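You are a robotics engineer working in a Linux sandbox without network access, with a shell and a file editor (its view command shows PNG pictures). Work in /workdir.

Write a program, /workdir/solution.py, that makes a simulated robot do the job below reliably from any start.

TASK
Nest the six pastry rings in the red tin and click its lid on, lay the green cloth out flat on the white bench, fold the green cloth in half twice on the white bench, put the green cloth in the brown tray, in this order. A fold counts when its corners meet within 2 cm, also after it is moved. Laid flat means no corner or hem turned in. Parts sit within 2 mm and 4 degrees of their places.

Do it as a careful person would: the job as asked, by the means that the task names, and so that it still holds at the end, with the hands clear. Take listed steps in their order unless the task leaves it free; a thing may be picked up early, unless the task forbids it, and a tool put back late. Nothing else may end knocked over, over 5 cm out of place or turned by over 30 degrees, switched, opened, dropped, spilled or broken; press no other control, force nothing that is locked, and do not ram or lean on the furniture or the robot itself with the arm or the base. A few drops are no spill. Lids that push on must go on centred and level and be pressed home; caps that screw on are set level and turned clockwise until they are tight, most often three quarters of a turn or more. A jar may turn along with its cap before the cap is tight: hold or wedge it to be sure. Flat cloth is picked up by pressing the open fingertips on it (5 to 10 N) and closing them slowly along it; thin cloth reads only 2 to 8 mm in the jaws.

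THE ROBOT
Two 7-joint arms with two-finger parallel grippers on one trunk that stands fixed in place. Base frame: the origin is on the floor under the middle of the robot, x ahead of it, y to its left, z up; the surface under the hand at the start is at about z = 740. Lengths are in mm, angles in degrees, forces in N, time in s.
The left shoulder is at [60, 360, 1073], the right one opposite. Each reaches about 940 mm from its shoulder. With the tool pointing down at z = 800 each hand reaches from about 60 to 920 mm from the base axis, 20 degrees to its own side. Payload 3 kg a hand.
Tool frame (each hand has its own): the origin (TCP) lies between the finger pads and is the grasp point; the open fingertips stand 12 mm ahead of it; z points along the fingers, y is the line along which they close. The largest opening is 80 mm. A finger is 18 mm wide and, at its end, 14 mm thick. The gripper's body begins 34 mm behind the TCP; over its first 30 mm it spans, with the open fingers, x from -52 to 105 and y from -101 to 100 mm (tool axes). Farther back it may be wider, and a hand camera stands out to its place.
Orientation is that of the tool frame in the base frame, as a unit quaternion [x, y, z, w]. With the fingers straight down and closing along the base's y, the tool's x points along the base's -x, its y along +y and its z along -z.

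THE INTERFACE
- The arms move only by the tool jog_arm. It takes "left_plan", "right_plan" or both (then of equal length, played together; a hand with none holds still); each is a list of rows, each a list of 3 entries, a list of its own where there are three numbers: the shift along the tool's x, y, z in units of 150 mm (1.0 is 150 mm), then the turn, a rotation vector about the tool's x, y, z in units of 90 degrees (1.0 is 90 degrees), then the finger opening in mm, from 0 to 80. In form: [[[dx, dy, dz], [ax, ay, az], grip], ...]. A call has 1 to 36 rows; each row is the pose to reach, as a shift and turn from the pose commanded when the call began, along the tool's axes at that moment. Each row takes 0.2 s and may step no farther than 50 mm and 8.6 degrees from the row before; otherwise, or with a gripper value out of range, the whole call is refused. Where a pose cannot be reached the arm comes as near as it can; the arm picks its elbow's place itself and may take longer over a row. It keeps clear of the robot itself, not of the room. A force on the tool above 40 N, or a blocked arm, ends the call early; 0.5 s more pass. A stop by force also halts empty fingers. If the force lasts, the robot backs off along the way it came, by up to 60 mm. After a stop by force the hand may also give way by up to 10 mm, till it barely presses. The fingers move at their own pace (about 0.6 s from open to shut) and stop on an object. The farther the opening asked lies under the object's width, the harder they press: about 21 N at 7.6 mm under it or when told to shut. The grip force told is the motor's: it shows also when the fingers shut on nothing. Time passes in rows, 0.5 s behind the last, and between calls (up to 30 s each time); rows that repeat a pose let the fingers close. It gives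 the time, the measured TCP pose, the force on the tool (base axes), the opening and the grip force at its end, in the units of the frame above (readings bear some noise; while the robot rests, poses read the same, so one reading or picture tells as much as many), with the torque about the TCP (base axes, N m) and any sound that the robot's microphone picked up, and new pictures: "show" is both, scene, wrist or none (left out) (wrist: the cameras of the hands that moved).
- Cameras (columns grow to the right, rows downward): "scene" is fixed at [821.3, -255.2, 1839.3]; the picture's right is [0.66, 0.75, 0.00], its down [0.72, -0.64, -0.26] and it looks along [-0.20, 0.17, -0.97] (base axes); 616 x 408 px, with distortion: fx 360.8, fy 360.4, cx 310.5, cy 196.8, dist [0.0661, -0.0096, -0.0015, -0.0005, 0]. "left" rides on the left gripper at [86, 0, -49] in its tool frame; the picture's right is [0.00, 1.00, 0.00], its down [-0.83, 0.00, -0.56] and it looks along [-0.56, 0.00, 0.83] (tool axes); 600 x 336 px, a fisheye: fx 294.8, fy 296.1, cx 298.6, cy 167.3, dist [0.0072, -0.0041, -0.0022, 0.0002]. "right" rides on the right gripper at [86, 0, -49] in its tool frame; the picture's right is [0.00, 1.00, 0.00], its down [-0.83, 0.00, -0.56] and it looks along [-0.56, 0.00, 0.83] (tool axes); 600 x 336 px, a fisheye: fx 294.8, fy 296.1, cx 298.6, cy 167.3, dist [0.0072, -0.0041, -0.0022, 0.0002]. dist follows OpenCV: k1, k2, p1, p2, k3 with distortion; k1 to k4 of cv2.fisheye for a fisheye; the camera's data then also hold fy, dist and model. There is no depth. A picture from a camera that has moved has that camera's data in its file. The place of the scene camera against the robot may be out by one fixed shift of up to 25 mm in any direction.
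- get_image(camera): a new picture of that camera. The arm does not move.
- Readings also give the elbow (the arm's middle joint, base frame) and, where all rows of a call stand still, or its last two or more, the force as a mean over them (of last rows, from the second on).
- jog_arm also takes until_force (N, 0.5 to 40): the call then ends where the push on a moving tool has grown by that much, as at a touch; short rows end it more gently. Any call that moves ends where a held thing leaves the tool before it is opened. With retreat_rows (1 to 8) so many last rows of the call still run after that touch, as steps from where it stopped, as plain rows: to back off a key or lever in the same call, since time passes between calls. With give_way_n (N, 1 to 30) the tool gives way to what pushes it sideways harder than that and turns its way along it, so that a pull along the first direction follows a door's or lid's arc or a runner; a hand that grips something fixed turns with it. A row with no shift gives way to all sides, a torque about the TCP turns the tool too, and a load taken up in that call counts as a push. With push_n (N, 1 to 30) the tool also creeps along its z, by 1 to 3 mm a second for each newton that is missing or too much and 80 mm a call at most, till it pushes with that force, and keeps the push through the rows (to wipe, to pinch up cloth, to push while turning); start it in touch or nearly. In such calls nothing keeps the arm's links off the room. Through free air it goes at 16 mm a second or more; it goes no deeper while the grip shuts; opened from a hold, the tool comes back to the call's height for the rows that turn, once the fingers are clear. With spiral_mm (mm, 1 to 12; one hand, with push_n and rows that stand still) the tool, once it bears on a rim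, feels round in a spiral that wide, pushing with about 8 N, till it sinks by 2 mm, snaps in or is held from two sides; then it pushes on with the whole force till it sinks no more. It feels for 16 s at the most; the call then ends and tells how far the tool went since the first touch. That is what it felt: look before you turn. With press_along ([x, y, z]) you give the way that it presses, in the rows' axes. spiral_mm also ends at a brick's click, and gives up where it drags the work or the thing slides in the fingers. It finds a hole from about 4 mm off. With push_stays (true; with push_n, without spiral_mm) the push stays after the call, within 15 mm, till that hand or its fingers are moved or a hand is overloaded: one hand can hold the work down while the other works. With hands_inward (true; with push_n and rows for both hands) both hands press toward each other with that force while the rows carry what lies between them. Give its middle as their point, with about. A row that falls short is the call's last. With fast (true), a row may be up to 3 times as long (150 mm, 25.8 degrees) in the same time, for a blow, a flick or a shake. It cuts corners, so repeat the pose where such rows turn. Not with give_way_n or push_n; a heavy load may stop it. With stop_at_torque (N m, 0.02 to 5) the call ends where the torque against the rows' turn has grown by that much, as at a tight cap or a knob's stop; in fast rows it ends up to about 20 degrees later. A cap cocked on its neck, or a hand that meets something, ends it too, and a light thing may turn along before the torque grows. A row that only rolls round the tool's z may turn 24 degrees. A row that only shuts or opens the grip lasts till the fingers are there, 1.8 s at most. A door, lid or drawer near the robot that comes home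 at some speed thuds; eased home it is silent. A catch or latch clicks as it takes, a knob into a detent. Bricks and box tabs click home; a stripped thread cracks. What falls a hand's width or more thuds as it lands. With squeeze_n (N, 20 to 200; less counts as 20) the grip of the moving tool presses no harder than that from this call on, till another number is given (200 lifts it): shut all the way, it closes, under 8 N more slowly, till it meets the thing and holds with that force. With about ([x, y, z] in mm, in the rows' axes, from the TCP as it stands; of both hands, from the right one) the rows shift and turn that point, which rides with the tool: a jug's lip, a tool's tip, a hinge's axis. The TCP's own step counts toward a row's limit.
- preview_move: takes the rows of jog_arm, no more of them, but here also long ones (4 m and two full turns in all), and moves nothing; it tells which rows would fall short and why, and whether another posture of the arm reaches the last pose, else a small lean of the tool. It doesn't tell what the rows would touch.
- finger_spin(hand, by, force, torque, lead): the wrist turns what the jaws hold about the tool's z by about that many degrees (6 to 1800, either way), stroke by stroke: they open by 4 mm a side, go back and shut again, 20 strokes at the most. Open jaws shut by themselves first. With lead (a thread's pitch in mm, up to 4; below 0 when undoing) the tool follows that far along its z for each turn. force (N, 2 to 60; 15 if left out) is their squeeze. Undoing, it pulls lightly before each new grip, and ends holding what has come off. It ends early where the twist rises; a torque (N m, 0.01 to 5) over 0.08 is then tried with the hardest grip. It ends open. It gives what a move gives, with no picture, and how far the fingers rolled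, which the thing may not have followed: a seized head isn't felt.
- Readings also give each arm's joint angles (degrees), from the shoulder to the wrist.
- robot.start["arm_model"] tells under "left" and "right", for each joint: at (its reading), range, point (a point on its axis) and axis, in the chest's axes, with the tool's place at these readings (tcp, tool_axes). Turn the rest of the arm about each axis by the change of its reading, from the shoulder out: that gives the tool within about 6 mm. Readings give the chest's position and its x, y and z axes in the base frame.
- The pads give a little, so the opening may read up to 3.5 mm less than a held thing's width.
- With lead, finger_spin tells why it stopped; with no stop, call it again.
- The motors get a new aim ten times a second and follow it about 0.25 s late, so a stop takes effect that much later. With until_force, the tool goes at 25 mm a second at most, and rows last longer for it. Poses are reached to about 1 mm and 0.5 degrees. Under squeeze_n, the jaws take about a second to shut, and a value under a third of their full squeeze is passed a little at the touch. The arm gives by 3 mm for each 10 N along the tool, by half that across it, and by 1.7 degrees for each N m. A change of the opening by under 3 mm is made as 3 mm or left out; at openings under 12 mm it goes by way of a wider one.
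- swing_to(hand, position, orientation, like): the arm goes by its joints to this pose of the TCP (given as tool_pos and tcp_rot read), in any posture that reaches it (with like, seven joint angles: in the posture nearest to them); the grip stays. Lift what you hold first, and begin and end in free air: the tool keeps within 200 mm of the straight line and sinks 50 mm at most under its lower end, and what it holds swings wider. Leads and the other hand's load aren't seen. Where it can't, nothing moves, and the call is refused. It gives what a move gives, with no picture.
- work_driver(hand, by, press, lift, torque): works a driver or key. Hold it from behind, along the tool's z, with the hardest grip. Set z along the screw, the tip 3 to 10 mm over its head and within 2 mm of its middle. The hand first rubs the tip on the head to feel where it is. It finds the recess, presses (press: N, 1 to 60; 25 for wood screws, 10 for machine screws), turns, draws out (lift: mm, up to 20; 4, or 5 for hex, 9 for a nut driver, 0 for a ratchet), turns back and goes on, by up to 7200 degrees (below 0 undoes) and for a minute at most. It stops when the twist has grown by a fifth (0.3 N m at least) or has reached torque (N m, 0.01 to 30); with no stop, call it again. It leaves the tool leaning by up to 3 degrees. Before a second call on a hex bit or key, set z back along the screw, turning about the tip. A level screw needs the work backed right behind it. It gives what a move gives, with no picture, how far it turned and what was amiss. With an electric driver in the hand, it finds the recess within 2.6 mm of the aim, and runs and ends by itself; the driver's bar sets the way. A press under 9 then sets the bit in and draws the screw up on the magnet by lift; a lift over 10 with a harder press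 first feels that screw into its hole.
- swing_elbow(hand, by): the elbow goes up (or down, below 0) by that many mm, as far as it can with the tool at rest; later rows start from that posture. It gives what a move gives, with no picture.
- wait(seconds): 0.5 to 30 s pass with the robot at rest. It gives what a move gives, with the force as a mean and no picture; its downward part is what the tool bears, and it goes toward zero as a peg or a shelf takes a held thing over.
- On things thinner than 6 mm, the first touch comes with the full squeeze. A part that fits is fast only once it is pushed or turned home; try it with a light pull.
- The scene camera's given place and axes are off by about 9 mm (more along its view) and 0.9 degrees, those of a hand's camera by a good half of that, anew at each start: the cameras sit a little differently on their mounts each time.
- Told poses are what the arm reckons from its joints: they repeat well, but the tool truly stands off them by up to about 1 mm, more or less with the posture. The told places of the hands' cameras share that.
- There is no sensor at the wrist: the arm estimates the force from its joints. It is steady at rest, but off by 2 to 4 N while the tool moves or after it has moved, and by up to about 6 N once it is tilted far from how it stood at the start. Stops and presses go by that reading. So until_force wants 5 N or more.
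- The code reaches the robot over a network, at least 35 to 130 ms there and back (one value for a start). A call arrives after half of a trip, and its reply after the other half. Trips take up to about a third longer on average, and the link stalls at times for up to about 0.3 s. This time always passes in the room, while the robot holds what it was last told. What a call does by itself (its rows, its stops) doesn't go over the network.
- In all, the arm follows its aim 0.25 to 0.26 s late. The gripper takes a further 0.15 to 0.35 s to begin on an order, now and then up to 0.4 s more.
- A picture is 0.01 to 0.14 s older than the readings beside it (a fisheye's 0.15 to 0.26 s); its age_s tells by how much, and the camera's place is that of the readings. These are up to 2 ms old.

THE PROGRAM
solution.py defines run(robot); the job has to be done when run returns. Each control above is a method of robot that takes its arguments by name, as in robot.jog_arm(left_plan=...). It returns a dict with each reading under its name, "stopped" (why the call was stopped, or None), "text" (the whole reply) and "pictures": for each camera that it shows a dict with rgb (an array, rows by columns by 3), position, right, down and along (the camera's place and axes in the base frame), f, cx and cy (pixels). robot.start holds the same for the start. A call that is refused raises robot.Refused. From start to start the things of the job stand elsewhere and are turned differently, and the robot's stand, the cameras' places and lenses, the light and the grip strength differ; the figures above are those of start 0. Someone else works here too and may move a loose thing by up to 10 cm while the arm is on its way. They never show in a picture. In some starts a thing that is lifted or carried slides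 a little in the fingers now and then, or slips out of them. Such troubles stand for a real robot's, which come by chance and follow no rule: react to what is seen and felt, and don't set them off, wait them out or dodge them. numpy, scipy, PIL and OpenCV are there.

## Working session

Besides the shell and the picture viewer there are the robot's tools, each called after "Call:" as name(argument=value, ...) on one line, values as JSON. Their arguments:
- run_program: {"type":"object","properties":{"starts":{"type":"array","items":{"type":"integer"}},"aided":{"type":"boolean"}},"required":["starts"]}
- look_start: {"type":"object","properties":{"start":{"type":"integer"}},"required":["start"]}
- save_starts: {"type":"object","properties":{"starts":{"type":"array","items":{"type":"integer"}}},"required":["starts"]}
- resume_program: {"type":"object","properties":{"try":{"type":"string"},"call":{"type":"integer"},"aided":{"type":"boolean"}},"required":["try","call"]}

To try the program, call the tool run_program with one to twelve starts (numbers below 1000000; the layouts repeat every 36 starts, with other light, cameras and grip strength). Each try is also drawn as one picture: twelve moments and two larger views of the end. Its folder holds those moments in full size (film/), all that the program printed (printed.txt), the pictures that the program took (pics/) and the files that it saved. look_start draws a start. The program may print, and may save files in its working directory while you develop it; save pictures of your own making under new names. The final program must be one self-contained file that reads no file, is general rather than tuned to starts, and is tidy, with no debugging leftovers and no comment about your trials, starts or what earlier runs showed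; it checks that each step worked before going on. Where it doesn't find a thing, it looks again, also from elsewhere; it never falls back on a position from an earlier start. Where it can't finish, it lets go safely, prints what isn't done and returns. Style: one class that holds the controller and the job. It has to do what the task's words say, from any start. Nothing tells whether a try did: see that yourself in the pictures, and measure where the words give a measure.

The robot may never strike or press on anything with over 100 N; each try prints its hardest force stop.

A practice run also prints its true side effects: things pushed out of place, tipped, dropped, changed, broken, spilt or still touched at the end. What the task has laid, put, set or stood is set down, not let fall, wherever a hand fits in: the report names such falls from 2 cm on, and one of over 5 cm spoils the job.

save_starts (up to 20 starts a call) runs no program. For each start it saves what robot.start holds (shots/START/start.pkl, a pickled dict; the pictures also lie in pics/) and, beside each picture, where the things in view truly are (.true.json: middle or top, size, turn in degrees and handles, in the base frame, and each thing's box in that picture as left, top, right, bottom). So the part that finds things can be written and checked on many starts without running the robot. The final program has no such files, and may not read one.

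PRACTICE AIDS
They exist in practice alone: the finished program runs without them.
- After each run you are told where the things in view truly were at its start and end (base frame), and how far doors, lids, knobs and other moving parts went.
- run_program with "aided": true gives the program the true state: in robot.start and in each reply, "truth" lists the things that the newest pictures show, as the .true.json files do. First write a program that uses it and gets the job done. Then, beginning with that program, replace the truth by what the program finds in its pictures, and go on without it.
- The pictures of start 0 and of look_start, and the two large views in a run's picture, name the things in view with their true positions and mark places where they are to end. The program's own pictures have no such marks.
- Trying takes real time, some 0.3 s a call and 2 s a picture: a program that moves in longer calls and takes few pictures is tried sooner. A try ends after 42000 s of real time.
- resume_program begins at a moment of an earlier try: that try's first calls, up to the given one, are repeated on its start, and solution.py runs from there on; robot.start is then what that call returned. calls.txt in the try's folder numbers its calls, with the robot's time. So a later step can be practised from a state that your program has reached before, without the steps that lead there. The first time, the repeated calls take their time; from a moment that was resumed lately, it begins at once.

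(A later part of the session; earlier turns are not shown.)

```bash
cd /workdir && cat src/60_cloth.py src/80_job.py src/90_run.py
```

```text
    # ------------------------------------------------------------ seeing the cloth

    def cloth_outline(self, shots, z=BENCH_Z + 2):
        """The cloth's outline in some pictures, and the points at which their view cuts it off."""
        mask, seen = colour_map(shots, "cloth", z)
        mask[:, int(to_cells([0, self.left_edge - 15])[0]):] = 0
        points = border(mask)
        if points is None:
            return None, []
        clear = cv2.erode(seen.astype(np.uint8), disc(9)).astype(np.float32)
        return points, points[sample(clear, to_cells(points)) < 0.5]

    def see_cloth(self, height=450.0, z=BENCH_Z + 2):
        """The whole outline of the cloth as it lies, with the hands off it."""
        spots = [self.cloth] + [self.work + [dx, dy] for dy in (0, -350, 300) for dx in (-100, 150)]
        for xy in spots:
            shots = []
            for _ in range(4):
                hand = RIGHT if xy[1] < 130 else LEFT
                self.park(OTHER[hand])
                self.grip[hand] = 80.0
                shots.append(self.look_from(hand, self.view_pose(hand, xy, height)))
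                points, cut = self.cloth_outline(shots, z)
                if points is None:
                    break
                self.cloth = points.mean(axis=0)
                if not len(cut) or len(shots) == 4:
                    return points
                xy = (self.cloth + nearest(cut, cut.mean(axis=0))) / 2
        raise Failed("the cloth is not found")

    def is_free(self, xy):
        """Whether fingers can press here: on the bench, clear of the tin and of the tray's rim."""
        return (10 < xy[0] - self.near_edge < DEEPEST + 20 and abs(depth_in(self.tray.corners, xy)) > 28
                and np.linalg.norm(xy - self.places["tin"][:2]) > 90)

    # ------------------------------------------------------------ handling the cloth

    def pinch_pose(self, hand, xy, yaw, best_tilt=0.0):
        """A pose within reach that has both fingertips on the bench, either side of a line along the yaw."""
        middle = self.bearing(hand, xy) - SIDE[hand] * 45
        yaw = middle + wrap(yaw - middle)
        return max((pose_at(xy, PRESS_Z, yaw, tilt) for tilt in (best_tilt, 0, 8, -8, 16, -15, 24)),
                   key=lambda pose: min(self.slack(hand, pose), self.slack(hand, raised(pose, 840)), 10))

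    def corner_pose(self, hand, corner, depth=CORNER_DEPTH):
        return self.pinch_pose(hand, corner.tip + depth * corner.inward, heading(corner.inward))

    def can_pinch(self, hand, corner):
        pose = self.corner_pose(hand, corner)
        return self.is_free(pose[:2]) and self.slack(hand, pose) > 3

    def pair_poses(self, pair):
        poses = {}
        for hand, toe in ((LEFT, pair.left_toe), (RIGHT, pair.right_toe)):
            xy = np.array(pair[:2]) + SIDE[hand] * pair.span / 2 * direction(pair.line)
            pose = pose_at(xy, pair.z, pair.line - 90 - SIDE[hand] * toe, splay(pair.span))
            poses[hand] = turned(pose, direction(pair.line), pair.pitch)
        return poses

    def lean_pair(self, poses):
        """These poses within reach; the right hand leans away from a left one that leans toward it."""
        left = self.lean(LEFT, poses[LEFT])
        toward = np.degrees(np.arcsin(tool_axes(left)[:2, 2] @ unit((poses[LEFT] - poses[RIGHT])[:2])))
        return {LEFT: left, RIGHT: self.lean(RIGHT, poses[RIGHT], toward if toward > 12 and left[2] > 1000 else 0)}

    def as_held(self, like):
        """A pair like this one, but placed where the hands are."""
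        left, right = self.pose(LEFT)[:3], self.pose(RIGHT)[:3]
        return Pair(*(left + right) / 2, 90 + wrap(heading(left - right) - 90), np.linalg.norm((left - right)[:2]), *like[5:])

    def rub(self, openings, ways=None, force=7.5):
        """Presses the fingertips on the cloth and takes them slowly along it to these openings.

        Given a level direction for each, the hands follow it by half of what their fingers close,
        so that the rest of the cloth stays where it is.
        """
        def plan(hand):
            now = min(self.gap(hand), 80)
            gaps = [self.grip[hand]] * 3 + [*np.linspace(now, openings[hand], count)] + [openings[hand]] * 2
            way = np.r_[ways[hand] if ways else (0, 0), 0] @ tool_axes(self.pose(hand)) / 300
            return [[(way * (max(now, 4) - max(before, 4))).tolist(), [0, 0, 0], float(gap)]
                    for before, gap in zip([now] * 4 + gaps[3:], gaps)]

        count = 2 + int(max(abs(self.gap(hand) - openings[hand]) for hand in openings) / (4 if ways else 9))
        for push in ({"push_n": force}, {}, {}):        # fingers that jam on the bench go on without the push
            self.jog({hand: plan(hand) for hand in openings}, **push)
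            if not self.state["stopped"]:
                break
            self.grip.update({hand: min(self.gap(hand), 80) for hand in openings})
        self.grip.update(openings)

    def touch_down(self, poses):
        """From above these poses, sets the open fingertips on the cloth."""
        def descend(height, **options):
            return self.move({hand: [raised(pose, PRESS_Z + height)] for hand, pose in poses.items()}, **options)

        if not descend(34, speed=150, dwell=2):
            raise Failed("the hands did not get to the cloth")
        if descend(12, until_force=8):
            descend(-4, speed=10, until_force=5)

    def pinch(self, poses, ways=None):
        self.touch_down(poses)
        bare = [hand for hand in poses if self.pose(hand)[2] < PRESS_Z + 0.9]
        if bare and len(poses) == 1:        # both fingers stand beside the cloth, and would jam on the bench
            self.go(bare[0], raised(self.pose(bare[0]), PRESS_Z + 1.5), dwell=1)
            self.fingers(bare, *np.linspace(self.grip[bare[0]], 0, 7), 0, 0)
        else:
            self.rub({hand: 0.0 for hand in poses}, ways, 10.0 if ways else 7.5)
        missed = [hand for hand in poses if not LEAST_GAP < self.gap(hand) < 25]
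        if missed:
            self.move({hand: [shifted(self.pose(hand), 6 * UP)] for hand in missed}, speed=40)
            self.fingers(missed, 20, 40, 40)
            self.lift_hands(missed)
            raise Failed("a pinch missed the cloth")

    def pinch_corner(self, hand, corner, grips=CORNER_GRIPS, clear=840.0):
        """Pinches a corner, if need be farther in and wider; gives how far from its tip."""
        for depth, opening in grips:
            pose = self.corner_pose(hand, corner, depth)
            self.grip[hand] = opening
            self.travel(hand, raised(pose, clear), z=clear)
            with suppress(Failed):
                self.pinch({hand: pose})
                return depth
        raise Failed("a pinch missed the cloth")

    def hover(self, poses, points, opening):
        """Takes both hands above these poses, checks that the cloth still has this outline, and gives their pictures."""
        apart = 50 * unit((poses[LEFT] - poses[RIGHT])[:2])
        for hand in sorted(HANDS, key=lambda hand: SIDE[hand] * self.pose(hand)[1]):
            self.grip[hand] = opening
            self.travel(hand, self.lean(hand, raised(shifted(poses[hand], SIDE[hand] * apart), 880)))
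        self.move({hand: [raised(pose, 840)] for hand, pose in poses.items()}, dwell=2)
        shots = {hand: self.shoot(hand) for hand in HANDS}
        if any(has_moved(shot, points) for shot in shots.values()):
            raise Failed("the cloth has been moved")
        return shots

    def lift_hands(self, hands, by=70.0):
        self.move({hand: [self.lean(hand, shifted(self.pose(hand), by * UP))] for hand in hands}, speed=120)

    def holding(self):
        """The hands that hold cloth."""
        return [hand for hand in HANDS if self.grip[hand] < 5 and self.gap(hand) > LEAST_GAP]

    def check_hold(self, hands, arrived=True):
        if set(hands) - set(self.holding()):
            raise Failed("the cloth slipped")
        if not arrived:
            raise Failed("the hands were held up")

    def move_pair(self, *pairs, **options):
        """Takes both hands through some pairs of poses; tells whether they got there."""
        stations = [self.as_held(pairs[0])]
        for pair in pairs:
            count = 1 + int(abs(pair.line - stations[-1].line) / 12)
            stations += [Pair(*row) for row in np.linspace(stations[-1], pair, count + 1)[1:]]
        poses = [self.lean_pair(self.pair_poses(station)) for station in stations[1:]]
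        return self.move({hand: [pose[hand] for pose in poses] for hand in HANDS}, **options)

    def carry_cloth(self, *pairs, stops=False, **options):
        self.check_hold(HANDS, self.move_pair(*pairs, **options) or stops)

    def stretch(self, pair):
        """Goes to a pair's place and takes the hands apart, to its span or until the cloth is taut; gives the span."""
        self.carry_cloth(pair._replace(span=min(self.as_held(pair).span, pair.span - 20) - 15), dwell=2)
        self.carry_cloth(pair, speed=14, until_force=5, stops=True)
        return self.as_held(pair).span - (15 if self.state["stopped"] else 0)

    def lay(self, end, way, hang):
        """Lays down what hangs this far from both hands, which go forward (1) or back (-1) to the end."""
        def before(distance, height):
            return ahead(end, -way * distance, BENCH_Z + height)

        self.carry_cloth(before(hang + RUN_UP, hang + 45), speed=180, dwell=4, stops=True)
        self.carry_cloth(before(hang + RUN_UP - 30, hang + RUN_UP / 4 - 13), before(hang - 55, hang - 42),
                         before(30, 45), before(0, TIP + 10), speed=120, dwell=1)
        self.cloth = np.array(before(hang / 2, 0)[:2])

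    def iron(self, poses, way):
        """Unrolls a flap: at each pose one finger pins the cloth while the other, a little raised, strokes this way."""
        poses = {hand: turned(pose, across(way), -1.5) for hand, pose in poses.items()}
        self.grip.update(dict.fromkeys(poses, 0.0))
        self.move({hand: [raised(pose, PRESS_Z + 48)] for hand, pose in poses.items()}, speed=150, dwell=2)
        self.touch_down(poses)
        self.rub(dict.fromkeys(poses, 80.0), dict.fromkeys(poses, -way), 10.0)
        self.lift_hands(poses, 40)

    def smooth_corners(self, under=0.0, stroke=14.0):
        """Lets go of two corners, with so much cloth under them, and strokes them outward."""
        poses = {hand: shifted(self.pinch_pose(hand, self.pose(hand)[:2], self.pose(hand)[3]), (1 + under) * UP)
                 for hand in HANDS}
        self.move({hand: [shifted(pose, 6 * UP), pose] for hand, pose in poses.items()}, speed=20)
        self.fingers(HANDS, 16, 32, 48, 48)
        self.move({hand: [shifted(pose, -stroke * direction(pose[3]))] for hand, pose in poses.items()}, speed=30)
        self.lift_hands(HANDS)

    def put_down(self):
        """Lowers whatever cloth the hands hold onto the work place, and frees them."""
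        hands = self.holding()
        if any(self.pose(hand)[2] > 830 for hand in hands):
            if len(hands) == 1:
                self.fingers([OTHER[hands[0]]], 40)
                self.park(OTHER[hands[0]])
            poses = {hand: self.pose(hand) for hand in hands}
            shift = self.work - np.mean([pose[:2] for pose in poses.values()], axis=0)
            top = max(900, *(pose[2] for pose in poses.values()))
            self.move({hand: [self.lean(hand, pose_at(pose[:2] + by, z, pose[3]))
                              for by, z in ((0, top), (shift, top), (shift, 790))] for hand, pose in poses.items()})
            self.cloth = self.work
        self.fingers(HANDS, 20, 40, 40)
        low = [hand for hand in HANDS if self.pose(hand)[2] < SAFE_Z]
        if low:
            self.lift_hands(low, 90)

    # ------------------------------------------------------------ spreading the cloth

    def trail(self, hand, length):
        """Hangs the cloth from a hand and lays its lower end out on the bench; gives where that should be."""
        side, middle = SIDE[hand], np.array([min(self.work[0], 580), np.clip(self.work[1] + 40, -35, 35)])

        def at(offset, height):
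            return self.lean(hand, pose_at(middle + [0, side * offset], BENCH_Z + height, -side * 80))

        here = self.pose(hand)
        self.check_hold([hand], self.go(hand, self.lean(hand, raised(here, max(here[2], 860))),
                                        at(-150, length + 20), dwell=4))
        self.check_hold([hand], self.go(hand, at(20, length - 130), at(0.93 * length - 150, 0.31 * length)))
        return middle - [0, side * 70]

    def take_tail(self, hand):
        """The other hand trails the cloth; this one pinches its free end, which is a corner."""
        length, away = DIAGONAL, np.array([0.0, SIDE[hand]])
        for _ in range(3):
            self.park(hand)
            expected = self.trail(OTHER[hand], length)
            self.grip[hand] = 80.0
            points = self.cloth_outline([self.look_from(hand, self.view_pose(hand, expected, 330))])[0]
            short = 300 if points is None else expected @ away - (points @ away).max()
            if short < 150:
                break
            length -= 0.7 * short
        else:
            raise Failed("the end of the cloth is not found")
        tip = points[np.argmax(points @ away)]
        ends = [corner for corner in find_corners(points) if (tip - corner.tip) @ away < 25
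                and corner.inward @ away < -0.3] or [SimpleNamespace(tip=tip, inward=-away, flaw=0)]
        self.pinch_corner(hand, min(ends, key=lambda corner: corner.flaw - corner.tip @ away / 2))

    def take_anywhere(self, points, attempt):
        """Pinches the cloth at what looks most like a corner, on later attempts elsewhere."""
        middle = points.mean(axis=0)
        spots = sorted(find_corners(points), key=lambda corner: 4 * corner.flaw - np.linalg.norm(corner.tip - middle))[:3]
        spots += [SimpleNamespace(tip=xy - [CORNER_DEPTH, 0], inward=direction(0))
                  for xy in (middle, *(points[::40] + middle) / 2) if depth_in(points, xy) > 20]
        options = [(hand, spot) for spot in spots for hand in [RIGHT if spot.tip[1] < 40 else LEFT]
                   if self.can_pinch(hand, spot)]
        if not options:
            raise Failed("the cloth is out of reach")
        hand, spot = options[attempt % len(options)]
        self.park(OTHER[hand])
        self.pinch_corner(hand, spot, clear=860)

    def hand_over(self, hand):
        """Both hands hold the cloth; the other one lets go, close by this one."""
        other, here = OTHER[hand], self.pose(hand)
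        beside = pose_at(here[:2] - [0, SIDE[hand] * 300], here[2] + 90, self.pose(other)[3])
        self.go(other, self.lean(other, beside))
        self.fingers([other], 20, 40, 40)
        self.lift_hands([other])

    def lay_by_diagonal(self, at_corner):
        """From the hold of one hand, finds two opposite corners and lays the cloth down folded between them."""
        end = Pair(min(self.work[0] - 150, self.near_edge + DEEPEST - 400), self.work[1] + 40, 0.0, 90.0, DIAGONAL - 37)
        for turn in range(int(at_corner), 5):
            hand = OTHER[self.holding()[0]]
            self.take_tail(hand)
            if turn:
                span = self.stretch(ahead(end, 190, BENCH_Z + 380))
                if span > LENGTH - 10 * turn:
                    self.lay(end._replace(span=span), -1, 305)
                    return self.smooth_corners()
            self.hand_over(hand)
            self.check_hold([hand])
        raise Failed("the cloth is tangled")

    def landing(self, edge, over):
        """How the cloth is laid by a long edge: where the hands end, which way they go, and how much hangs from them."""
        toe, way, hang = 90 + 45 * edge.way, -edge.way if over else edge.way, BREADTH - 42
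        x = self.work[0] + way * (BREADTH / 2 - (55 if over else INSET))
        x = min(x, self.near_edge + DEEPEST - (hang + RUN_UP if way < 0 else 30))
        return Pair(x, self.work[1], 0.0, 90.0, LENGTH - 58, toe, toe), way, hang

    def can_take(self, edge):
        """Whether both hands can pinch an edge, and then lay the cloth by it."""
        end, way, hang = self.landing(edge, False)
        first = self.pair_poses(ahead(end, -way * (hang + RUN_UP - 30), BENCH_Z + hang))
        return abs(wrap(edge.line - end.line, 180)) < 58 and all(
            self.can_pinch(hand, edge.corners[hand]) and self.slack(hand, self.lean(hand, first[hand])) > 0
            for hand in HANDS)

    def upper_edge(self, points):
        """Of a cloth folded along its diagonal, the long edge whose hem is seen to run on over the other layer."""
        edges = crossing_edges(points)
        if not edges:
            return None
        spot = edges[0].notch + 30 * np.mean([edge.onward for edge in edges], axis=0)
        hand = RIGHT if spot[1] < 60 else LEFT
        self.park(OTHER[hand])
        shots = [self.look_from(hand, self.view_pose(hand, spot, 170, yaw)) for yaw in (0, -SIDE[hand] * 165)]
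        seams = [sum(seam_contrast(shot, edge.notch + 10 * edge.onward, edge.onward) for shot in shots)
                 for edge in edges]
        edge = edges[np.argmax(seams)]
        return edge if (len(edges) > 1 or seams[0] > 0.06) and self.can_take(edge) else None

    def choose_edge(self, points, lays):
        """The long edge to take next, or None, and whether to turn the cloth over by it.

        Corners straighten while they hang free, so the edges are taken by turns.  A corner that
        lands turned in and stays so lies under the cloth, and can be opened once that is turned
        over.  A hem that was turned in at both holds stays so, and calls for a fresh start.
        """
        share = area(points) / (LENGTH * BREADTH)
        if share < 0.64:
            return (self.upper_edge(points) if share > 0.38 and len(lays) < 2 else None), False
        if len(lays) > 6 or sum(lay.span < LENGTH - 72 for lay in lays[-2:]) == 2:
            return None, False
        edges = [edge for edge in long_edges(points) if self.can_take(edge)]
        if not lays:
            return min(edges, default=None, key=lambda edge: edge.flaw), False
        over = not lays[-1].over and any(lays[-1].way * (corner.tip - points.mean(axis=0))[0] < 0
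                                         for corner in turned_corners(points, 11))
        return max(edges, default=None, key=lambda edge: (edge.way == lays[-1].way) == over), over

    def lay_by_edge(self, edge, points, over):
        """Hangs the cloth from the corners of an edge and lays it out, the same side up or turned over."""
        self.hover({hand: self.corner_pose(hand, edge.corners[hand]) for hand in HANDS}, points, CORNER_OPENING)
        for hand in sorted(HANDS, key=lambda hand: edge.corners[hand].flaw):
            self.pinch_corner(hand, edge.corners[hand])
        self.lift_hands(HANDS, 90)
        end, way, hang = self.landing(edge, over)
        middle = ahead(end, -way * (hang / 2 + 50), BENCH_Z + hang + 80)
        self.carry_cloth(self.as_held(middle)._replace(x=self.work[0], y=self.work[1], z=BENCH_Z + 280, line=edge.line))
        span = self.stretch(middle)
        self.lay(end._replace(span=span), way, hang)
        if over:
            self.fingers(HANDS, 15, 30, 40, 40)
            self.lift_hands(HANDS)
        else:
            self.smooth_corners()
        return SimpleNamespace(way=way, over=over, span=span)

    def open_corner(self, corner):
        """Irons a corner outward, which opens it if it lies turned in on top."""
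        hand = RIGHT if corner.tip[1] < self.cloth[1] else LEFT
        self.park(OTHER[hand])
        for inside in (2 * corner.size + 30, max(2 * corner.size - 12, 42))[int(corner.size < 12):]:
            xy = corner.tip - inside * corner.way
            pose = max((self.pinch_pose(hand, xy, heading(corner.way) + turn) for turn in (90, -90)), key=lambda pose: (
                min(self.slack(hand, shifted(pose, 40 * corner.way)), 10), -abs(pose[3] - self.pose(hand)[3])))
            if self.slack(hand, shifted(pose, 40 * corner.way)) > 0 and self.is_free(xy + 40 * corner.way):
                self.travel(hand, raised(pose, PRESS_Z + 48), z=PRESS_Z + 48)
                self.iron({hand: pose}, corner.way)

    def spread(self):
        """Works on the cloth until it lies flat, its long sides along the bench; gives its outline."""
        lays, ironed, mishaps = [], False, 0
        while self.state["clock"] < PATIENCE:
            try:
                at_corner = len(self.holding()) == 1
                if not at_corner:
                    points = self.see_cloth()
                    if turned_corners(points, 6) and not ironed:
                        ironed = True
                        for corner in turned_corners(points, 6):
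                            self.open_corner(corner)
                        continue
                    if lies_flat(points) and self.can_fold(points):
                        return points
                    edge, over = self.choose_edge(points, lays) if mishaps % 4 < 3 else (None, False)
                    if edge is not None:
                        lays, ironed = lays + [self.lay_by_edge(edge, points, over)], False
                        continue
                    self.take_anywhere(points, mishaps)
                lays, ironed = [], False
                self.lay_by_diagonal(at_corner)
                mishaps = 0
            except Failed:
                mishaps += 1
                if len(self.holding()) != 1 or mishaps % 3 == 0:
                    self.put_down()
        raise Failed("the cloth does not come to lie flat")

    # ------------------------------------------------------------ the job

    def let_go(self):
        """Sets down whatever the hands hold."""
        for hand in HANDS:
            self.put_aside(hand)
        if self.work is not None:
            self.put_down()

    def do(self):
        """Does the job, puts the tray and the tin back, and prints what is not done."""
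        steps = (("nesting the rings and closing the tin", self.fill_tin),
                 ("making room for the cloth", self.make_room),
                 ("folding the cloth and putting it in the tray", self.cloth_to_tray),
                 ("putting the tray back", lambda: self.slide_tray(*self.tray_home)),
                 ("putting the tin back", lambda: self.slide_tin(self.tin_home)))
        for name, step in steps:
            try:
                step()
            except Failed as failure:
                print(f"Not done: {name}, because {failure}.")
                with suppress(Failed):
                    self.let_go()
                if self.tray_home is None:
                    print("Not done: folding the cloth and putting it in the tray.")
                    break
        for hand in HANDS:
            with suppress(Failed):
                self.park(hand)


def run(robot):
    Job(robot).do()
```

```bash
cd /workdir && cat src/20_cloth_vision.py src/30_control.py
```

```text
# ---------------------------------------------------------------- the cloth in pictures

def colour_map(shots, colour, z=BENCH_Z + 2):
    """The map cells that have a colour, and those that are seen at all."""
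    seen = sum(map_of(shot, shot.visible, z) for shot in shots)
    coloured = sum(map_of(shot, colour_mask(shot, colour) * shot.visible, z) for shot in shots)
    mask = (coloured > np.maximum(0.5 * seen, 0.3)).astype(np.uint8)
    mask = cv2.morphologyEx(cv2.morphologyEx(mask, cv2.MORPH_OPEN, disc(3)), cv2.MORPH_CLOSE, disc(3))
    return mask, seen > 0.5


def border(mask):
    """The outline, anticlockwise in even steps, of a map's largest patch; None if that is small."""
    contours = cv2.findContours(mask, cv2.RETR_EXTERNAL, cv2.CHAIN_APPROX_NONE)[0]
    contour = max(contours, key=cv2.contourArea, default=None)
    if contour is None or cv2.contourArea(contour) * CELL ** 2 < 4000:
        return None
    points = to_bench(contour[:, 0])
    points = gaussian_filter1d(points, 1.2, axis=0, mode="wrap")
    if area(points) < 0:
        points = points[::-1]
    closed = np.vstack([points, points[:1]])
    run = np.r_[0, np.cumsum(np.linalg.norm(np.diff(closed, axis=0), axis=1))]
    steps = np.arange(0, run[-1] - 1, CELL)
    points = np.c_[np.interp(steps, run, closed[:, 0]), np.interp(steps, run, closed[:, 1])]
    tangents = unit(np.roll(points, -2, axis=0) - np.roll(points, 2, axis=0))
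    return points + 0.45 * CELL * tangents[:, ::-1] * [1, -1]


def cross(a, b):
    return a[..., 0] * b[..., 1] - a[..., 1] * b[..., 0]


def area(points):
    return cross(points, np.roll(points, -1, axis=0)).sum() / 2


def fit_line(points):
    """A point on the line through these points, and its direction from the first to the last."""
    middle = points.mean(axis=0)
    along = np.linalg.svd(points - middle)[2][0]
    return middle, along * np.sign((points[-1] - points[0]) @ along)


def meet(first, second):
    """Where two lines cross."""
    return first[0] + first[1] * cross(second[0] - first[0], second[1]) / cross(first[1], second[1])


def find_corners(points):
    """The jutting corners of an outline."""
    ahead, behind = (unit(np.roll(points, -step, axis=0) - points) for step in (14, -14))
    angles = np.degrees(np.arctan2(cross(ahead, behind), (ahead * behind).sum(axis=1))) % 360
    corners = []
    for index in np.flatnonzero((angles < 135) & (angles == minimum_filter1d(angles, 29, mode="wrap"))):
        sides = [np.take(points, index + way * np.arange(3, 22), axis=0, mode="wrap") for way in (1, -1)]
        lines = [fit_line(side) for side in sides]
        angle = np.degrees(np.arccos(np.clip(lines[0][1] @ lines[1][1], -1, 1)))
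        apex = meet(*lines) if 25 < angle < 150 else points[index]
        blunt = float(np.linalg.norm(apex - points[index]))
        rough = max(np.abs(cross(side - line[0], line[1])).max() for side, line in zip(sides, lines))
        corners.append(SimpleNamespace(
            tip=apex if blunt < 5 else points[index], angle=angle, blunt=blunt,
            inward=unit(ahead[index] + behind[index]), flaw=blunt + rough + abs(angle - 90) / 4))
    return corners


def nearest(points, places):
    """The points of an outline that are nearest to some places."""
    return points[np.linalg.norm(points - np.asarray(places)[..., None, :], axis=-1).argmin(axis=-1)]


def depth_in(points, xy):
    """How far a place lies inside an outline; below 0, outside."""
    return cv2.pointPolygonTest(points.astype(np.float32), (float(xy[0]), float(xy[1])), True)


def fit_rectangle(points, snap=24.0):
    """The four straight sides that fit an outline; its corners go anticlockwise, a long side first.

    Where the outline has a sharp corner close by, that is taken.
    """
    box = cv2.boxPoints(cv2.minAreaRect(points.astype(np.float32))).astype(float)
    box = box if area(box) > 0 else box[::-1]
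    box = np.roll(box, -int(np.linalg.norm(box[1] - box[0]) < np.linalg.norm(box[2] - box[1])), axis=0)
    lines = [fit_line(nearest(points, np.linspace(a, b, 40)[3:-3])) for a, b in zip(box, np.roll(box, -1, axis=0))]
    corners = box
    if all(cross(lines[i - 1][1], lines[i][1]) > 0.8 for i in range(4)):
        corners = np.array([meet(lines[i - 1], lines[i]) for i in range(4)])
    sharp = [corner for corner in find_corners(points) if abs(corner.angle - 90) < 20 and corner.blunt < 7]
    matches = [[corner.tip for corner in sharp if np.linalg.norm(corner.tip - xy) < snap] for xy in corners]
    corners = np.array([tips[0] if tips else xy for tips, xy in zip(matches, corners)])
    sides = np.roll(corners, -1, axis=0) - corners
    return SimpleNamespace(
        corners=corners, middle=corners.mean(axis=0), axis=wrap(heading(sides[0] - sides[2]), 180),
        lengths=np.linalg.norm(sides[::2], axis=1), breadths=np.linalg.norm(sides[1::2], axis=1),
        rough=max(abs(depth_in(corners, xy)) for xy in points[::3]),
        blunt=np.linalg.norm(nearest(points, corners) - corners, axis=1).max())


def measures(rectangle, length, breadth, margin):
    """Whether an outline is a rectangle whose sides are this long, within a margin."""
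    errors = np.r_[rectangle.lengths - length, rectangle.breadths - breadth]
    return max(*np.abs(errors), rectangle.rough, rectangle.blunt) < margin


def lies_flat(points):
    """Whether an outline is that of the whole cloth, with no corner or hem turned in."""
    rectangle = fit_rectangle(points)
    return area(points) > 0.945 * LENGTH * BREADTH and measures(rectangle, LENGTH, BREADTH, 21) and rectangle.blunt < 11


def lies_folded(points, folds):
    """Whether an outline is that of the cloth folded in half once or twice."""
    length, breadth = (BREADTH + 5, LENGTH / 2 - 12) if folds == 1 else (LENGTH / 2 - 9, BREADTH / 2 - 4)
    return measures(fit_rectangle(points, snap=0), length, breadth, 21)


def ahead(pair, distance, z):
    """A pair shifted forward, square to its line, and set at a height."""
    x, y = np.array(pair[:2]) + distance * direction(pair.line - 90)
    return pair._replace(x=x, y=y, z=z)


def splay(span):
    """The tilt that keeps the wrists apart when the hands are this close."""
    return float(np.clip((span - 260) / 5, -12, 0))


def inward(line, hand, toe=45.0):
    """The way into the cloth from the corner that a hand holds, if the cloth lies ahead of this line."""
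    return direction(line - 90 - SIDE[hand] * toe)


def rear_corners(points, line):
    """The corners of a rectangle's rear side, which runs along about this line, and that side's heading."""
    corners = fit_rectangle(points).corners
    tips = {hand: corners[np.argmin(corners @ inward(line, hand))] for hand in HANDS}
    return tips, pair_between(tips[LEFT], tips[RIGHT], line).line


def closed_corner(line):
    """From the middle of the twice folded cloth, which lies along this line, to where it is held."""
    return (BREADTH / 4 - SCOOP_PIN[0] + 5) * direction(line - 90) - (LENGTH / 4 - SCOOP_PIN[1]) * direction(line)


def corner_near(shot, xy, way, reach, z=BENCH_Z + 2):
    """The corner of the cloth that lies near a place and leads about this way into the cloth."""
    points = border(colour_map([shot], "cloth", z)[0])
    corners = [corner for corner in ([] if points is None else find_corners(points))
               if corner.inward @ way > 0.85 and np.linalg.norm(corner.tip - xy) < reach]
    if not corners:
        raise Failed("a corner of the cloth is not where it should be")
    return min(corners, key=lambda corner: np.linalg.norm(corner.tip - xy))


def pair_between(left, right, line):
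    """The pair with its fingertips on the bench at these places, along about this line."""
    return Pair(*(left + right) / 2, PRESS_Z, line + wrap(heading(left - right) - line), np.linalg.norm(left - right))


def corner_at(points, xy, way):
    """The corner of an outline near a place that leads about this way into it, or else its blunt end there."""
    corners = [corner for corner in find_corners(points)
               if corner.angle < 112 and corner.inward @ way > 0.6 and np.linalg.norm(corner.tip - xy) < 45]
    if corners:
        return min(corners, key=lambda corner: np.linalg.norm(corner.tip - xy))
    depth = next((depth for depth in range(-20, 200, 2) if depth_in(points, xy + depth * way) > 0), 200)
    return SimpleNamespace(tip=xy + (depth - 6) * way, inward=way, flaw=15 + abs(depth) / 2)


def edge_between(points, corners):
    """An edge of the cloth with a corner for each hand; its way is -1 if the cloth lies ahead of its line, else 1."""
    left, right = sorted(corners, key=lambda corner: -corner.tip[1])
    return SimpleNamespace(
        corners={LEFT: left, RIGHT: right}, flaw=left.flaw + right.flaw,
        length=np.linalg.norm(left.tip - right.tip), line=heading(left.tip - right.tip),
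        way=np.sign(cross(left.tip - right.tip, points.mean(axis=0) - right.tip)))


def long_edges(points):
    """The long edges of a cloth that lies nearly open."""
    box = fit_rectangle(points, snap=0).corners
    ways = unit(unit(np.roll(box, 1, axis=0) - box) + unit(np.roll(box, -1, axis=0) - box))
    corners = [corner_at(points, xy, way) for xy, way in zip(box, ways)]
    return [edge_between(points, corners[:2]), edge_between(points, corners[2:])]


def turned_corners(points, least):
    """Of a cloth that lies open otherwise, the corners of which at least this much is turned in or up."""
    rectangle = fit_rectangle(points)
    if area(points) < 0.86 * LENGTH * BREADTH or rectangle.lengths.min() < LENGTH - 45:
        return []
    return [SimpleNamespace(tip=tip, way=unit(tip - fold), size=np.linalg.norm(tip - fold))
            for tip, fold in zip(rectangle.corners, nearest(points, rectangle.corners))
            if np.linalg.norm(tip - fold) > least and depth_in(points, tip) < 0]


def crossing_edges(points):
    """The long edges of a cloth that lies folded along its diagonal.

    Each runs from one of two peaks, past the notch between them, to the farther end of the fold.
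    """
    hull = cv2.convexHull(points.astype(np.float32))[:, 0].astype(float)
    ends = np.array(max(combinations(hull, 2), key=lambda pair: np.linalg.norm(pair[1] - pair[0])))
    along = unit(ends[1] - ends[0])
    runs, heights = (points - ends.mean(axis=0)) @ along, np.abs(cross(along, points - ends[0]))
    depths = np.array([depth_in(hull, xy) for xy in points]) * (heights > 110) * (np.abs(runs) < 110)
    notch, edges = np.argmax(depths), []
    for end, side in ((ends[0], 1), (ends[1], -1)):
        tall = heights * (side * (runs - runs[notch]) >= 0 if depths[notch] > 8 else 1)
        peak = points[tall > tall.max() - 4].mean(axis=0)
        inner = points[np.linalg.norm(points - end, axis=1) < 60].mean(axis=0)
        edge = edge_between(points, [corner_at(points, peak, unit(unit(ends - peak).sum(axis=0))),
                                     corner_at(points, end, unit(inner - end))])
        edge.notch, edge.onward = points[notch], unit(unit(end - points[notch]) + unit(points[notch] - peak))
        if tall.max() > 150 and edge.length > 380:
            edges.append(edge)
    return edges


def seam_contrast(shot, start, along):
    """How dark a line a picture shows on the cloth, from near a place on in about this direction."""
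    steps, offsets = np.arange(0, 90, 2.0), np.arange(-22, 22.1, 1.0)
    contrasts = []
    for angle in np.arange(-12, 12.1, 1.5) + heading(along):
        xy = start + steps[:, None, None] * direction(angle) + offsets[:, None] * across(direction(angle))
        pixels = project(shot, np.dstack([xy, np.full(xy.shape[:2], BENCH_Z + 4)]))
        light = np.log(sample(shot.grey, pixels) + 1)
        cloth = sample(colour_mask(shot, "cloth") * shot.visible, pixels) > 0.9
        darkness = (light[:, :-8] + light[:, 8:]) / 2 - light[:, 4:-4]
        contrasts.append((darkness * cloth[:, :-8] * cloth[:, 8:]).mean(axis=0).max())
    return max(contrasts)


def has_moved(shot, points):
    """Whether a picture shows cloth well outside an earlier outline."""
    mask = colour_map([shot], "cloth")[0] & colour_map([shot], "cloth", BENCH_Z + 24)[0]
    around = np.zeros_like(mask)
    cv2.circle(around, tuple(int(v) for v in to_cells(shot.pose)), int(260 / CELL), 1, -1)
    cv2.fillPoly(around, [to_cells(points).astype(np.int32)], 0)
    return cv2.morphologyEx(mask & around, cv2.MORPH_OPEN, disc(7)).sum() * CELL ** 2 > 1200


# ---------------------------------------------------------------- the bench and the tray in pictures

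def bench_edge(shots, start, outward):
    """Where the bench ends, going from a place on it in a direction."""
    steps = np.arange(0, 560, CELL)
    xy = start + steps[:, None, None] * outward + np.arange(-150, 151, 10)[:, None] * across(outward)
    strength = np.zeros(len(steps) - 6)
    for shot in shots:
        pixels = project(shot, np.dstack([xy, np.full(xy.shape[:2], BENCH_Z)]))
        grey, chroma, seen = (sample(image, pixels) for image in (shot.grey, shot.chroma, shot.visible))
        change = (np.abs(grey[6:] - grey[:-6]) + np.abs(chroma[6:] - chroma[:-6])) / (grey[:-6] + 10)
        strength = np.maximum(strength, np.median(change * (seen[6:] * seen[:-6] > 0.9), axis=1))
    return start + steps[np.argmax(strength > min(0.7 * strength.max(), 0.3))] * outward


def detect_tray(shot):
    """The rectangle of the tray's rim, or None."""
    mask = colour_map([shot], "brown", TRAY_RIM_Z)[0]
    _, labels, stats, _ = cv2.connectedComponentsWithStats(cv2.morphologyEx(mask, cv2.MORPH_CLOSE, disc(7)))
    for index in 1 + np.argsort(-stats[1:, cv2.CC_STAT_AREA])[:4]:
        points = border((labels == index).astype(np.uint8))
        if points is not None:
            rectangle = fit_rectangle(points, snap=0)
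            if np.abs([rectangle.lengths - TRAY[0], rectangle.breadths - TRAY[1]]).max() < 22:
                rectangle.axis = 45 + wrap(rectangle.axis - 45, 180)
                return rectangle
    return None


class Job:
    """The robot's controller and the job."""

    def __init__(self, robot):
        self.robot = robot
        self.state = robot.start
        chest = np.array(self.state["chest position"])
        self.shoulder = {h: chest + self.state["arm_model"][h]["point"][0] for h in HANDS}
        self.grip = {hand: 80.0 for hand in HANDS}
        self.mount = {hand: np.zeros(7) for hand in HANDS}
        self.tint = {}
        self.places = {}
        self.nested = []
        self.pile = np.zeros((0, 2))
        self.load = {hand: None for hand in HANDS}
        self.hold = np.zeros(3)
        self.off_centre = {hand: 0.0 for hand in HANDS}
        self.tin_bias = 0.0
        self.snapped = False
        self.near_edge = self.left_edge = None
        self.work = self.cloth = self.tray = self.tray_home = self.tin_home = None

    # ------------------------------------------------------------ arms

    def pose(self, hand):
        """The hand's pose, with its yaw unwound as far as the wrist is."""
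        position = np.array(self.state[hand + "_tool_pos"], float)
        axes = Rotation.from_quat(self.state[hand + "_tcp_rot"]).as_matrix()
        yaw, tilt, roll = Rotation.from_matrix(axes @ DOWN).as_euler("ZYX", degrees=True)
        wound = self.bearing(hand, position) + SIDE[hand] * self.state[hand + "_joint angles"][6]
        return np.r_[position, wound + wrap(yaw - wound), tilt, roll]

    def gap(self, hand):
        return self.state[hand + "_finger_gap"]

    def bearing(self, hand, xy):
        return heading(xy[:2] - self.shoulder[hand][:2])

    def slack(self, hand, pose):
        """How far a pose lies within the arm's reach and the wrist's range; below 0, outside."""
        axis = tool_axes(pose)[:, 2]
        wrist = pose[:3] - 207 * axis - self.shoulder[hand]
        depth = wrist @ axis
        span = np.hypot(np.linalg.norm(wrist - depth * axis) - 88, depth)
        twist = SIDE[hand] * (pose[3] - self.bearing(hand, pose))
        return min(712 - span, span - 245, 2 * (twist + 192), 2 * (110 - twist))

    def path_slack(self, hand, poses):
        return min(self.slack(hand, a + (b - a) * t) for a, b in zip(poses, poses[1:])
                   for t in np.linspace(0, 1, 9)[1:])

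    def lean(self, hand, pose, least=0):
        """This pose, leaning no more than the arm's reach calls for."""
        pivot = across(direction(self.bearing(hand, pose)))
        poses = [turned(pose, pivot, -angle) for angle in (least, 0, 8, 16, 24, 32, 40, 50, 60, -10, -20)]
        return max((pose for pose in poses if pose is poses[1] or underside(pose) > BENCH_Z + 14),
                   key=lambda pose: min(self.slack(hand, pose), 18))

    def move(self, paths, speed=220.0, dwell=0, **options):
        """Takes hands through lists of poses together; tells whether they got there."""
        poses = {hand: [self.pose(hand)] for hand in paths}
        for goals in zip(*paths.values()):
            steps = [goal - poses[hand][-1] for hand, goal in zip(paths, goals)]
            count = int(np.ceil(max(max(np.linalg.norm(step[:3]) / min(0.2 * speed, 48),
                                        (np.linalg.norm(step[3:5]) + abs(step[5])) / 8, 1e-3)
                                    for step in steps)))
            for hand, step in zip(paths, steps):
                start = poses[hand][-1]
                poses[hand] += [start + step * (i + 1) / count for i in range(count)]
        poses = {hand: rows[1:] + rows[-1:] * dwell for hand, rows in poses.items()}
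        for first in range(0, max(len(next(iter(poses.values()))) - 1, 1), 35):
            chunk = {hand: rows[first:first + 36] for hand, rows in poses.items()}
            self.jog({hand: self.rows(hand, rows) for hand, rows in chunk.items()}, **options)
            if self.state["stopped"] or any(np.linalg.norm(self.pose(hand)[:3] - rows[-1][:3]) > 16
                                            for hand, rows in chunk.items()):
                return False
        return True

    def rows(self, hand, poses):
        here = self.pose(hand)
        axes = tool_axes(here)
        return [[((pose[:3] - here[:3]) @ axes / 150).tolist(),
                 (Rotation.from_matrix(axes.T @ tool_axes(pose)).as_rotvec(degrees=True) / 90).tolist(),
                 self.grip[hand]] for pose in poses]

    def jog(self, plans, **options):
        try:
            self.state = self.robot.jog_arm(**{h + "_plan": rows for h, rows in plans.items()}, **options)
        except self.robot.Refused as refusal:
            raise Failed(f"a move was refused: {refusal}") from refusal
        self.snapped |= any(line.startswith("heard") and ("snap" in line or "click" in line)
                            for line in self.state["text"].splitlines())

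    def go(self, hand, *poses, **options):
        return self.move({hand: poses}, **options)

    def settle(self, hand, pose):
        """Goes to a pose close by, as exactly as the arm can."""
        for _ in range(3):
            self.go(hand, pose, speed=120, dwell=1)
            if np.linalg.norm(self.pose(hand)[:2] - pose[:2]) < 0.4:
                break

    def fingers(self, hands, *openings, **options):
        """Takes the fingers through these openings while the hands stand still."""
        openings = [float(np.clip(opening, 0, 80)) for opening in openings]
        self.jog({hand: [[[0, 0, 0], [0, 0, 0], opening] for opening in openings] for hand in hands},
                 **options)
        self.grip.update({hand: openings[-1] for hand in hands})

    def route(self, hand, start, goal, z):
        """Poses that lead from start to goal at the height z or above, within reach."""
        ends = [raised(start, max(start[2], z)), raised(goal, max(goal[2], z))]
        routes = [ends]
        bearings = [self.bearing(hand, end) for end in ends]
        for radius in (560, 460, 660):
            easy = [np.r_[self.shoulder[hand][:2] + radius * direction(bearing), end[2:]]
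                    for bearing, end in zip(bearings, ends)]
            routes.append([ends[0], *easy, ends[1]])
        return max(routes, key=lambda poses: min(self.path_slack(hand, poses), 0)) + [goal]

    def travel(self, hand, goal, z=SAFE_Z, **options):
        poses = self.route(hand, self.pose(hand), goal, z)
        moving = [b for a, b in zip([self.pose(hand)] + poses, poses) if np.abs(b - a).max() > 1]
        return self.go(hand, *(moving or [goal]), **options)

    def retreat(self, hand):
        """Takes a hand to its resting place, round the other one; tells whether it got there."""
        rest, here = pose_at([400, SIDE[hand] * 470], 1060), self.pose(hand)
        if np.linalg.norm(here - rest) > 10:
            apart = SIDE[hand] * (here[1] - self.pose(OTHER[hand])[1])
            if apart < 200:
                clear = raised(here, max(here[2], SAFE_Z))
                self.go(hand, *(self.lean(hand, shifted(clear, [0, SIDE[hand] * by])) for by in (0, 260 - apart)))
            if not self.travel(hand, rest):
                return False
            self.straighten(hand)
        return True

    def park(self, hand):
        """Takes a hand out of the other's way."""
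        if not self.retreat(hand) and self.grip[OTHER[hand]] > 5:
            self.retreat(OTHER[hand])
            self.retreat(hand)

    def straighten(self, hand):
        """Brings the elbow back on top if it has wandered off."""
        joints = self.state[hand + "_joint angles"]
        if abs(joints[2]) > 45 or abs(joints[4]) > 60:
            pose = self.pose(hand)
            bearing = self.bearing(hand, pose)
            like = [-SIDE[hand] * bearing, 0, 0, 135, 0, 45, SIDE[hand] * (pose[3] - bearing)]
            try:
                self.state = self.robot.swing_to(
                    hand=hand, position=pose[:3].tolist(),
                    orientation=self.state[hand + "_tcp_rot"], like=[float(q) for q in like])
            except self.robot.Refused:
                pass

    # ------------------------------------------------------------ cameras

    def shoot(self, hand):
        picture = self.robot.get_image(camera=hand)["pictures"][hand]
        if hand not in self.tint:
            self.tint[hand] = bench_tint(picture["rgb"])
        return make_shot(picture, hand, self.pose(hand), self.gap(hand), self.tint[hand], self.mount[hand])

    def look_from(self, hand, pose, z=SAFE_Z):
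        self.travel(hand, pose, z, dwell=3)
        return self.shoot(hand)

    def view_pose(self, hand, xy, height, yaw=0.0):
        """A pose within reach from which the camera, about this high, has xy in mid view."""
        for tilt in (30, 20, 10, 0, -10):
            pose = pose_at(xy, BENCH_Z, yaw, tilt)
            axes = tool_axes(pose)
            ray = axes @ unit([-0.5, 0.0, 0.866])
            pose[:3] += ray * height / ray[2] - axes @ CAMERA
            if self.slack(hand, pose) > 15:
                return pose
        middle = self.shoulder[hand][:2] + 520 * direction(self.bearing(hand, pose))
        if np.linalg.norm(middle - xy) < 30:
            return pose_at(middle, 1000, 0, 20)
        return self.view_pose(hand, xy + 30 * unit(middle - xy), height, yaw)
```

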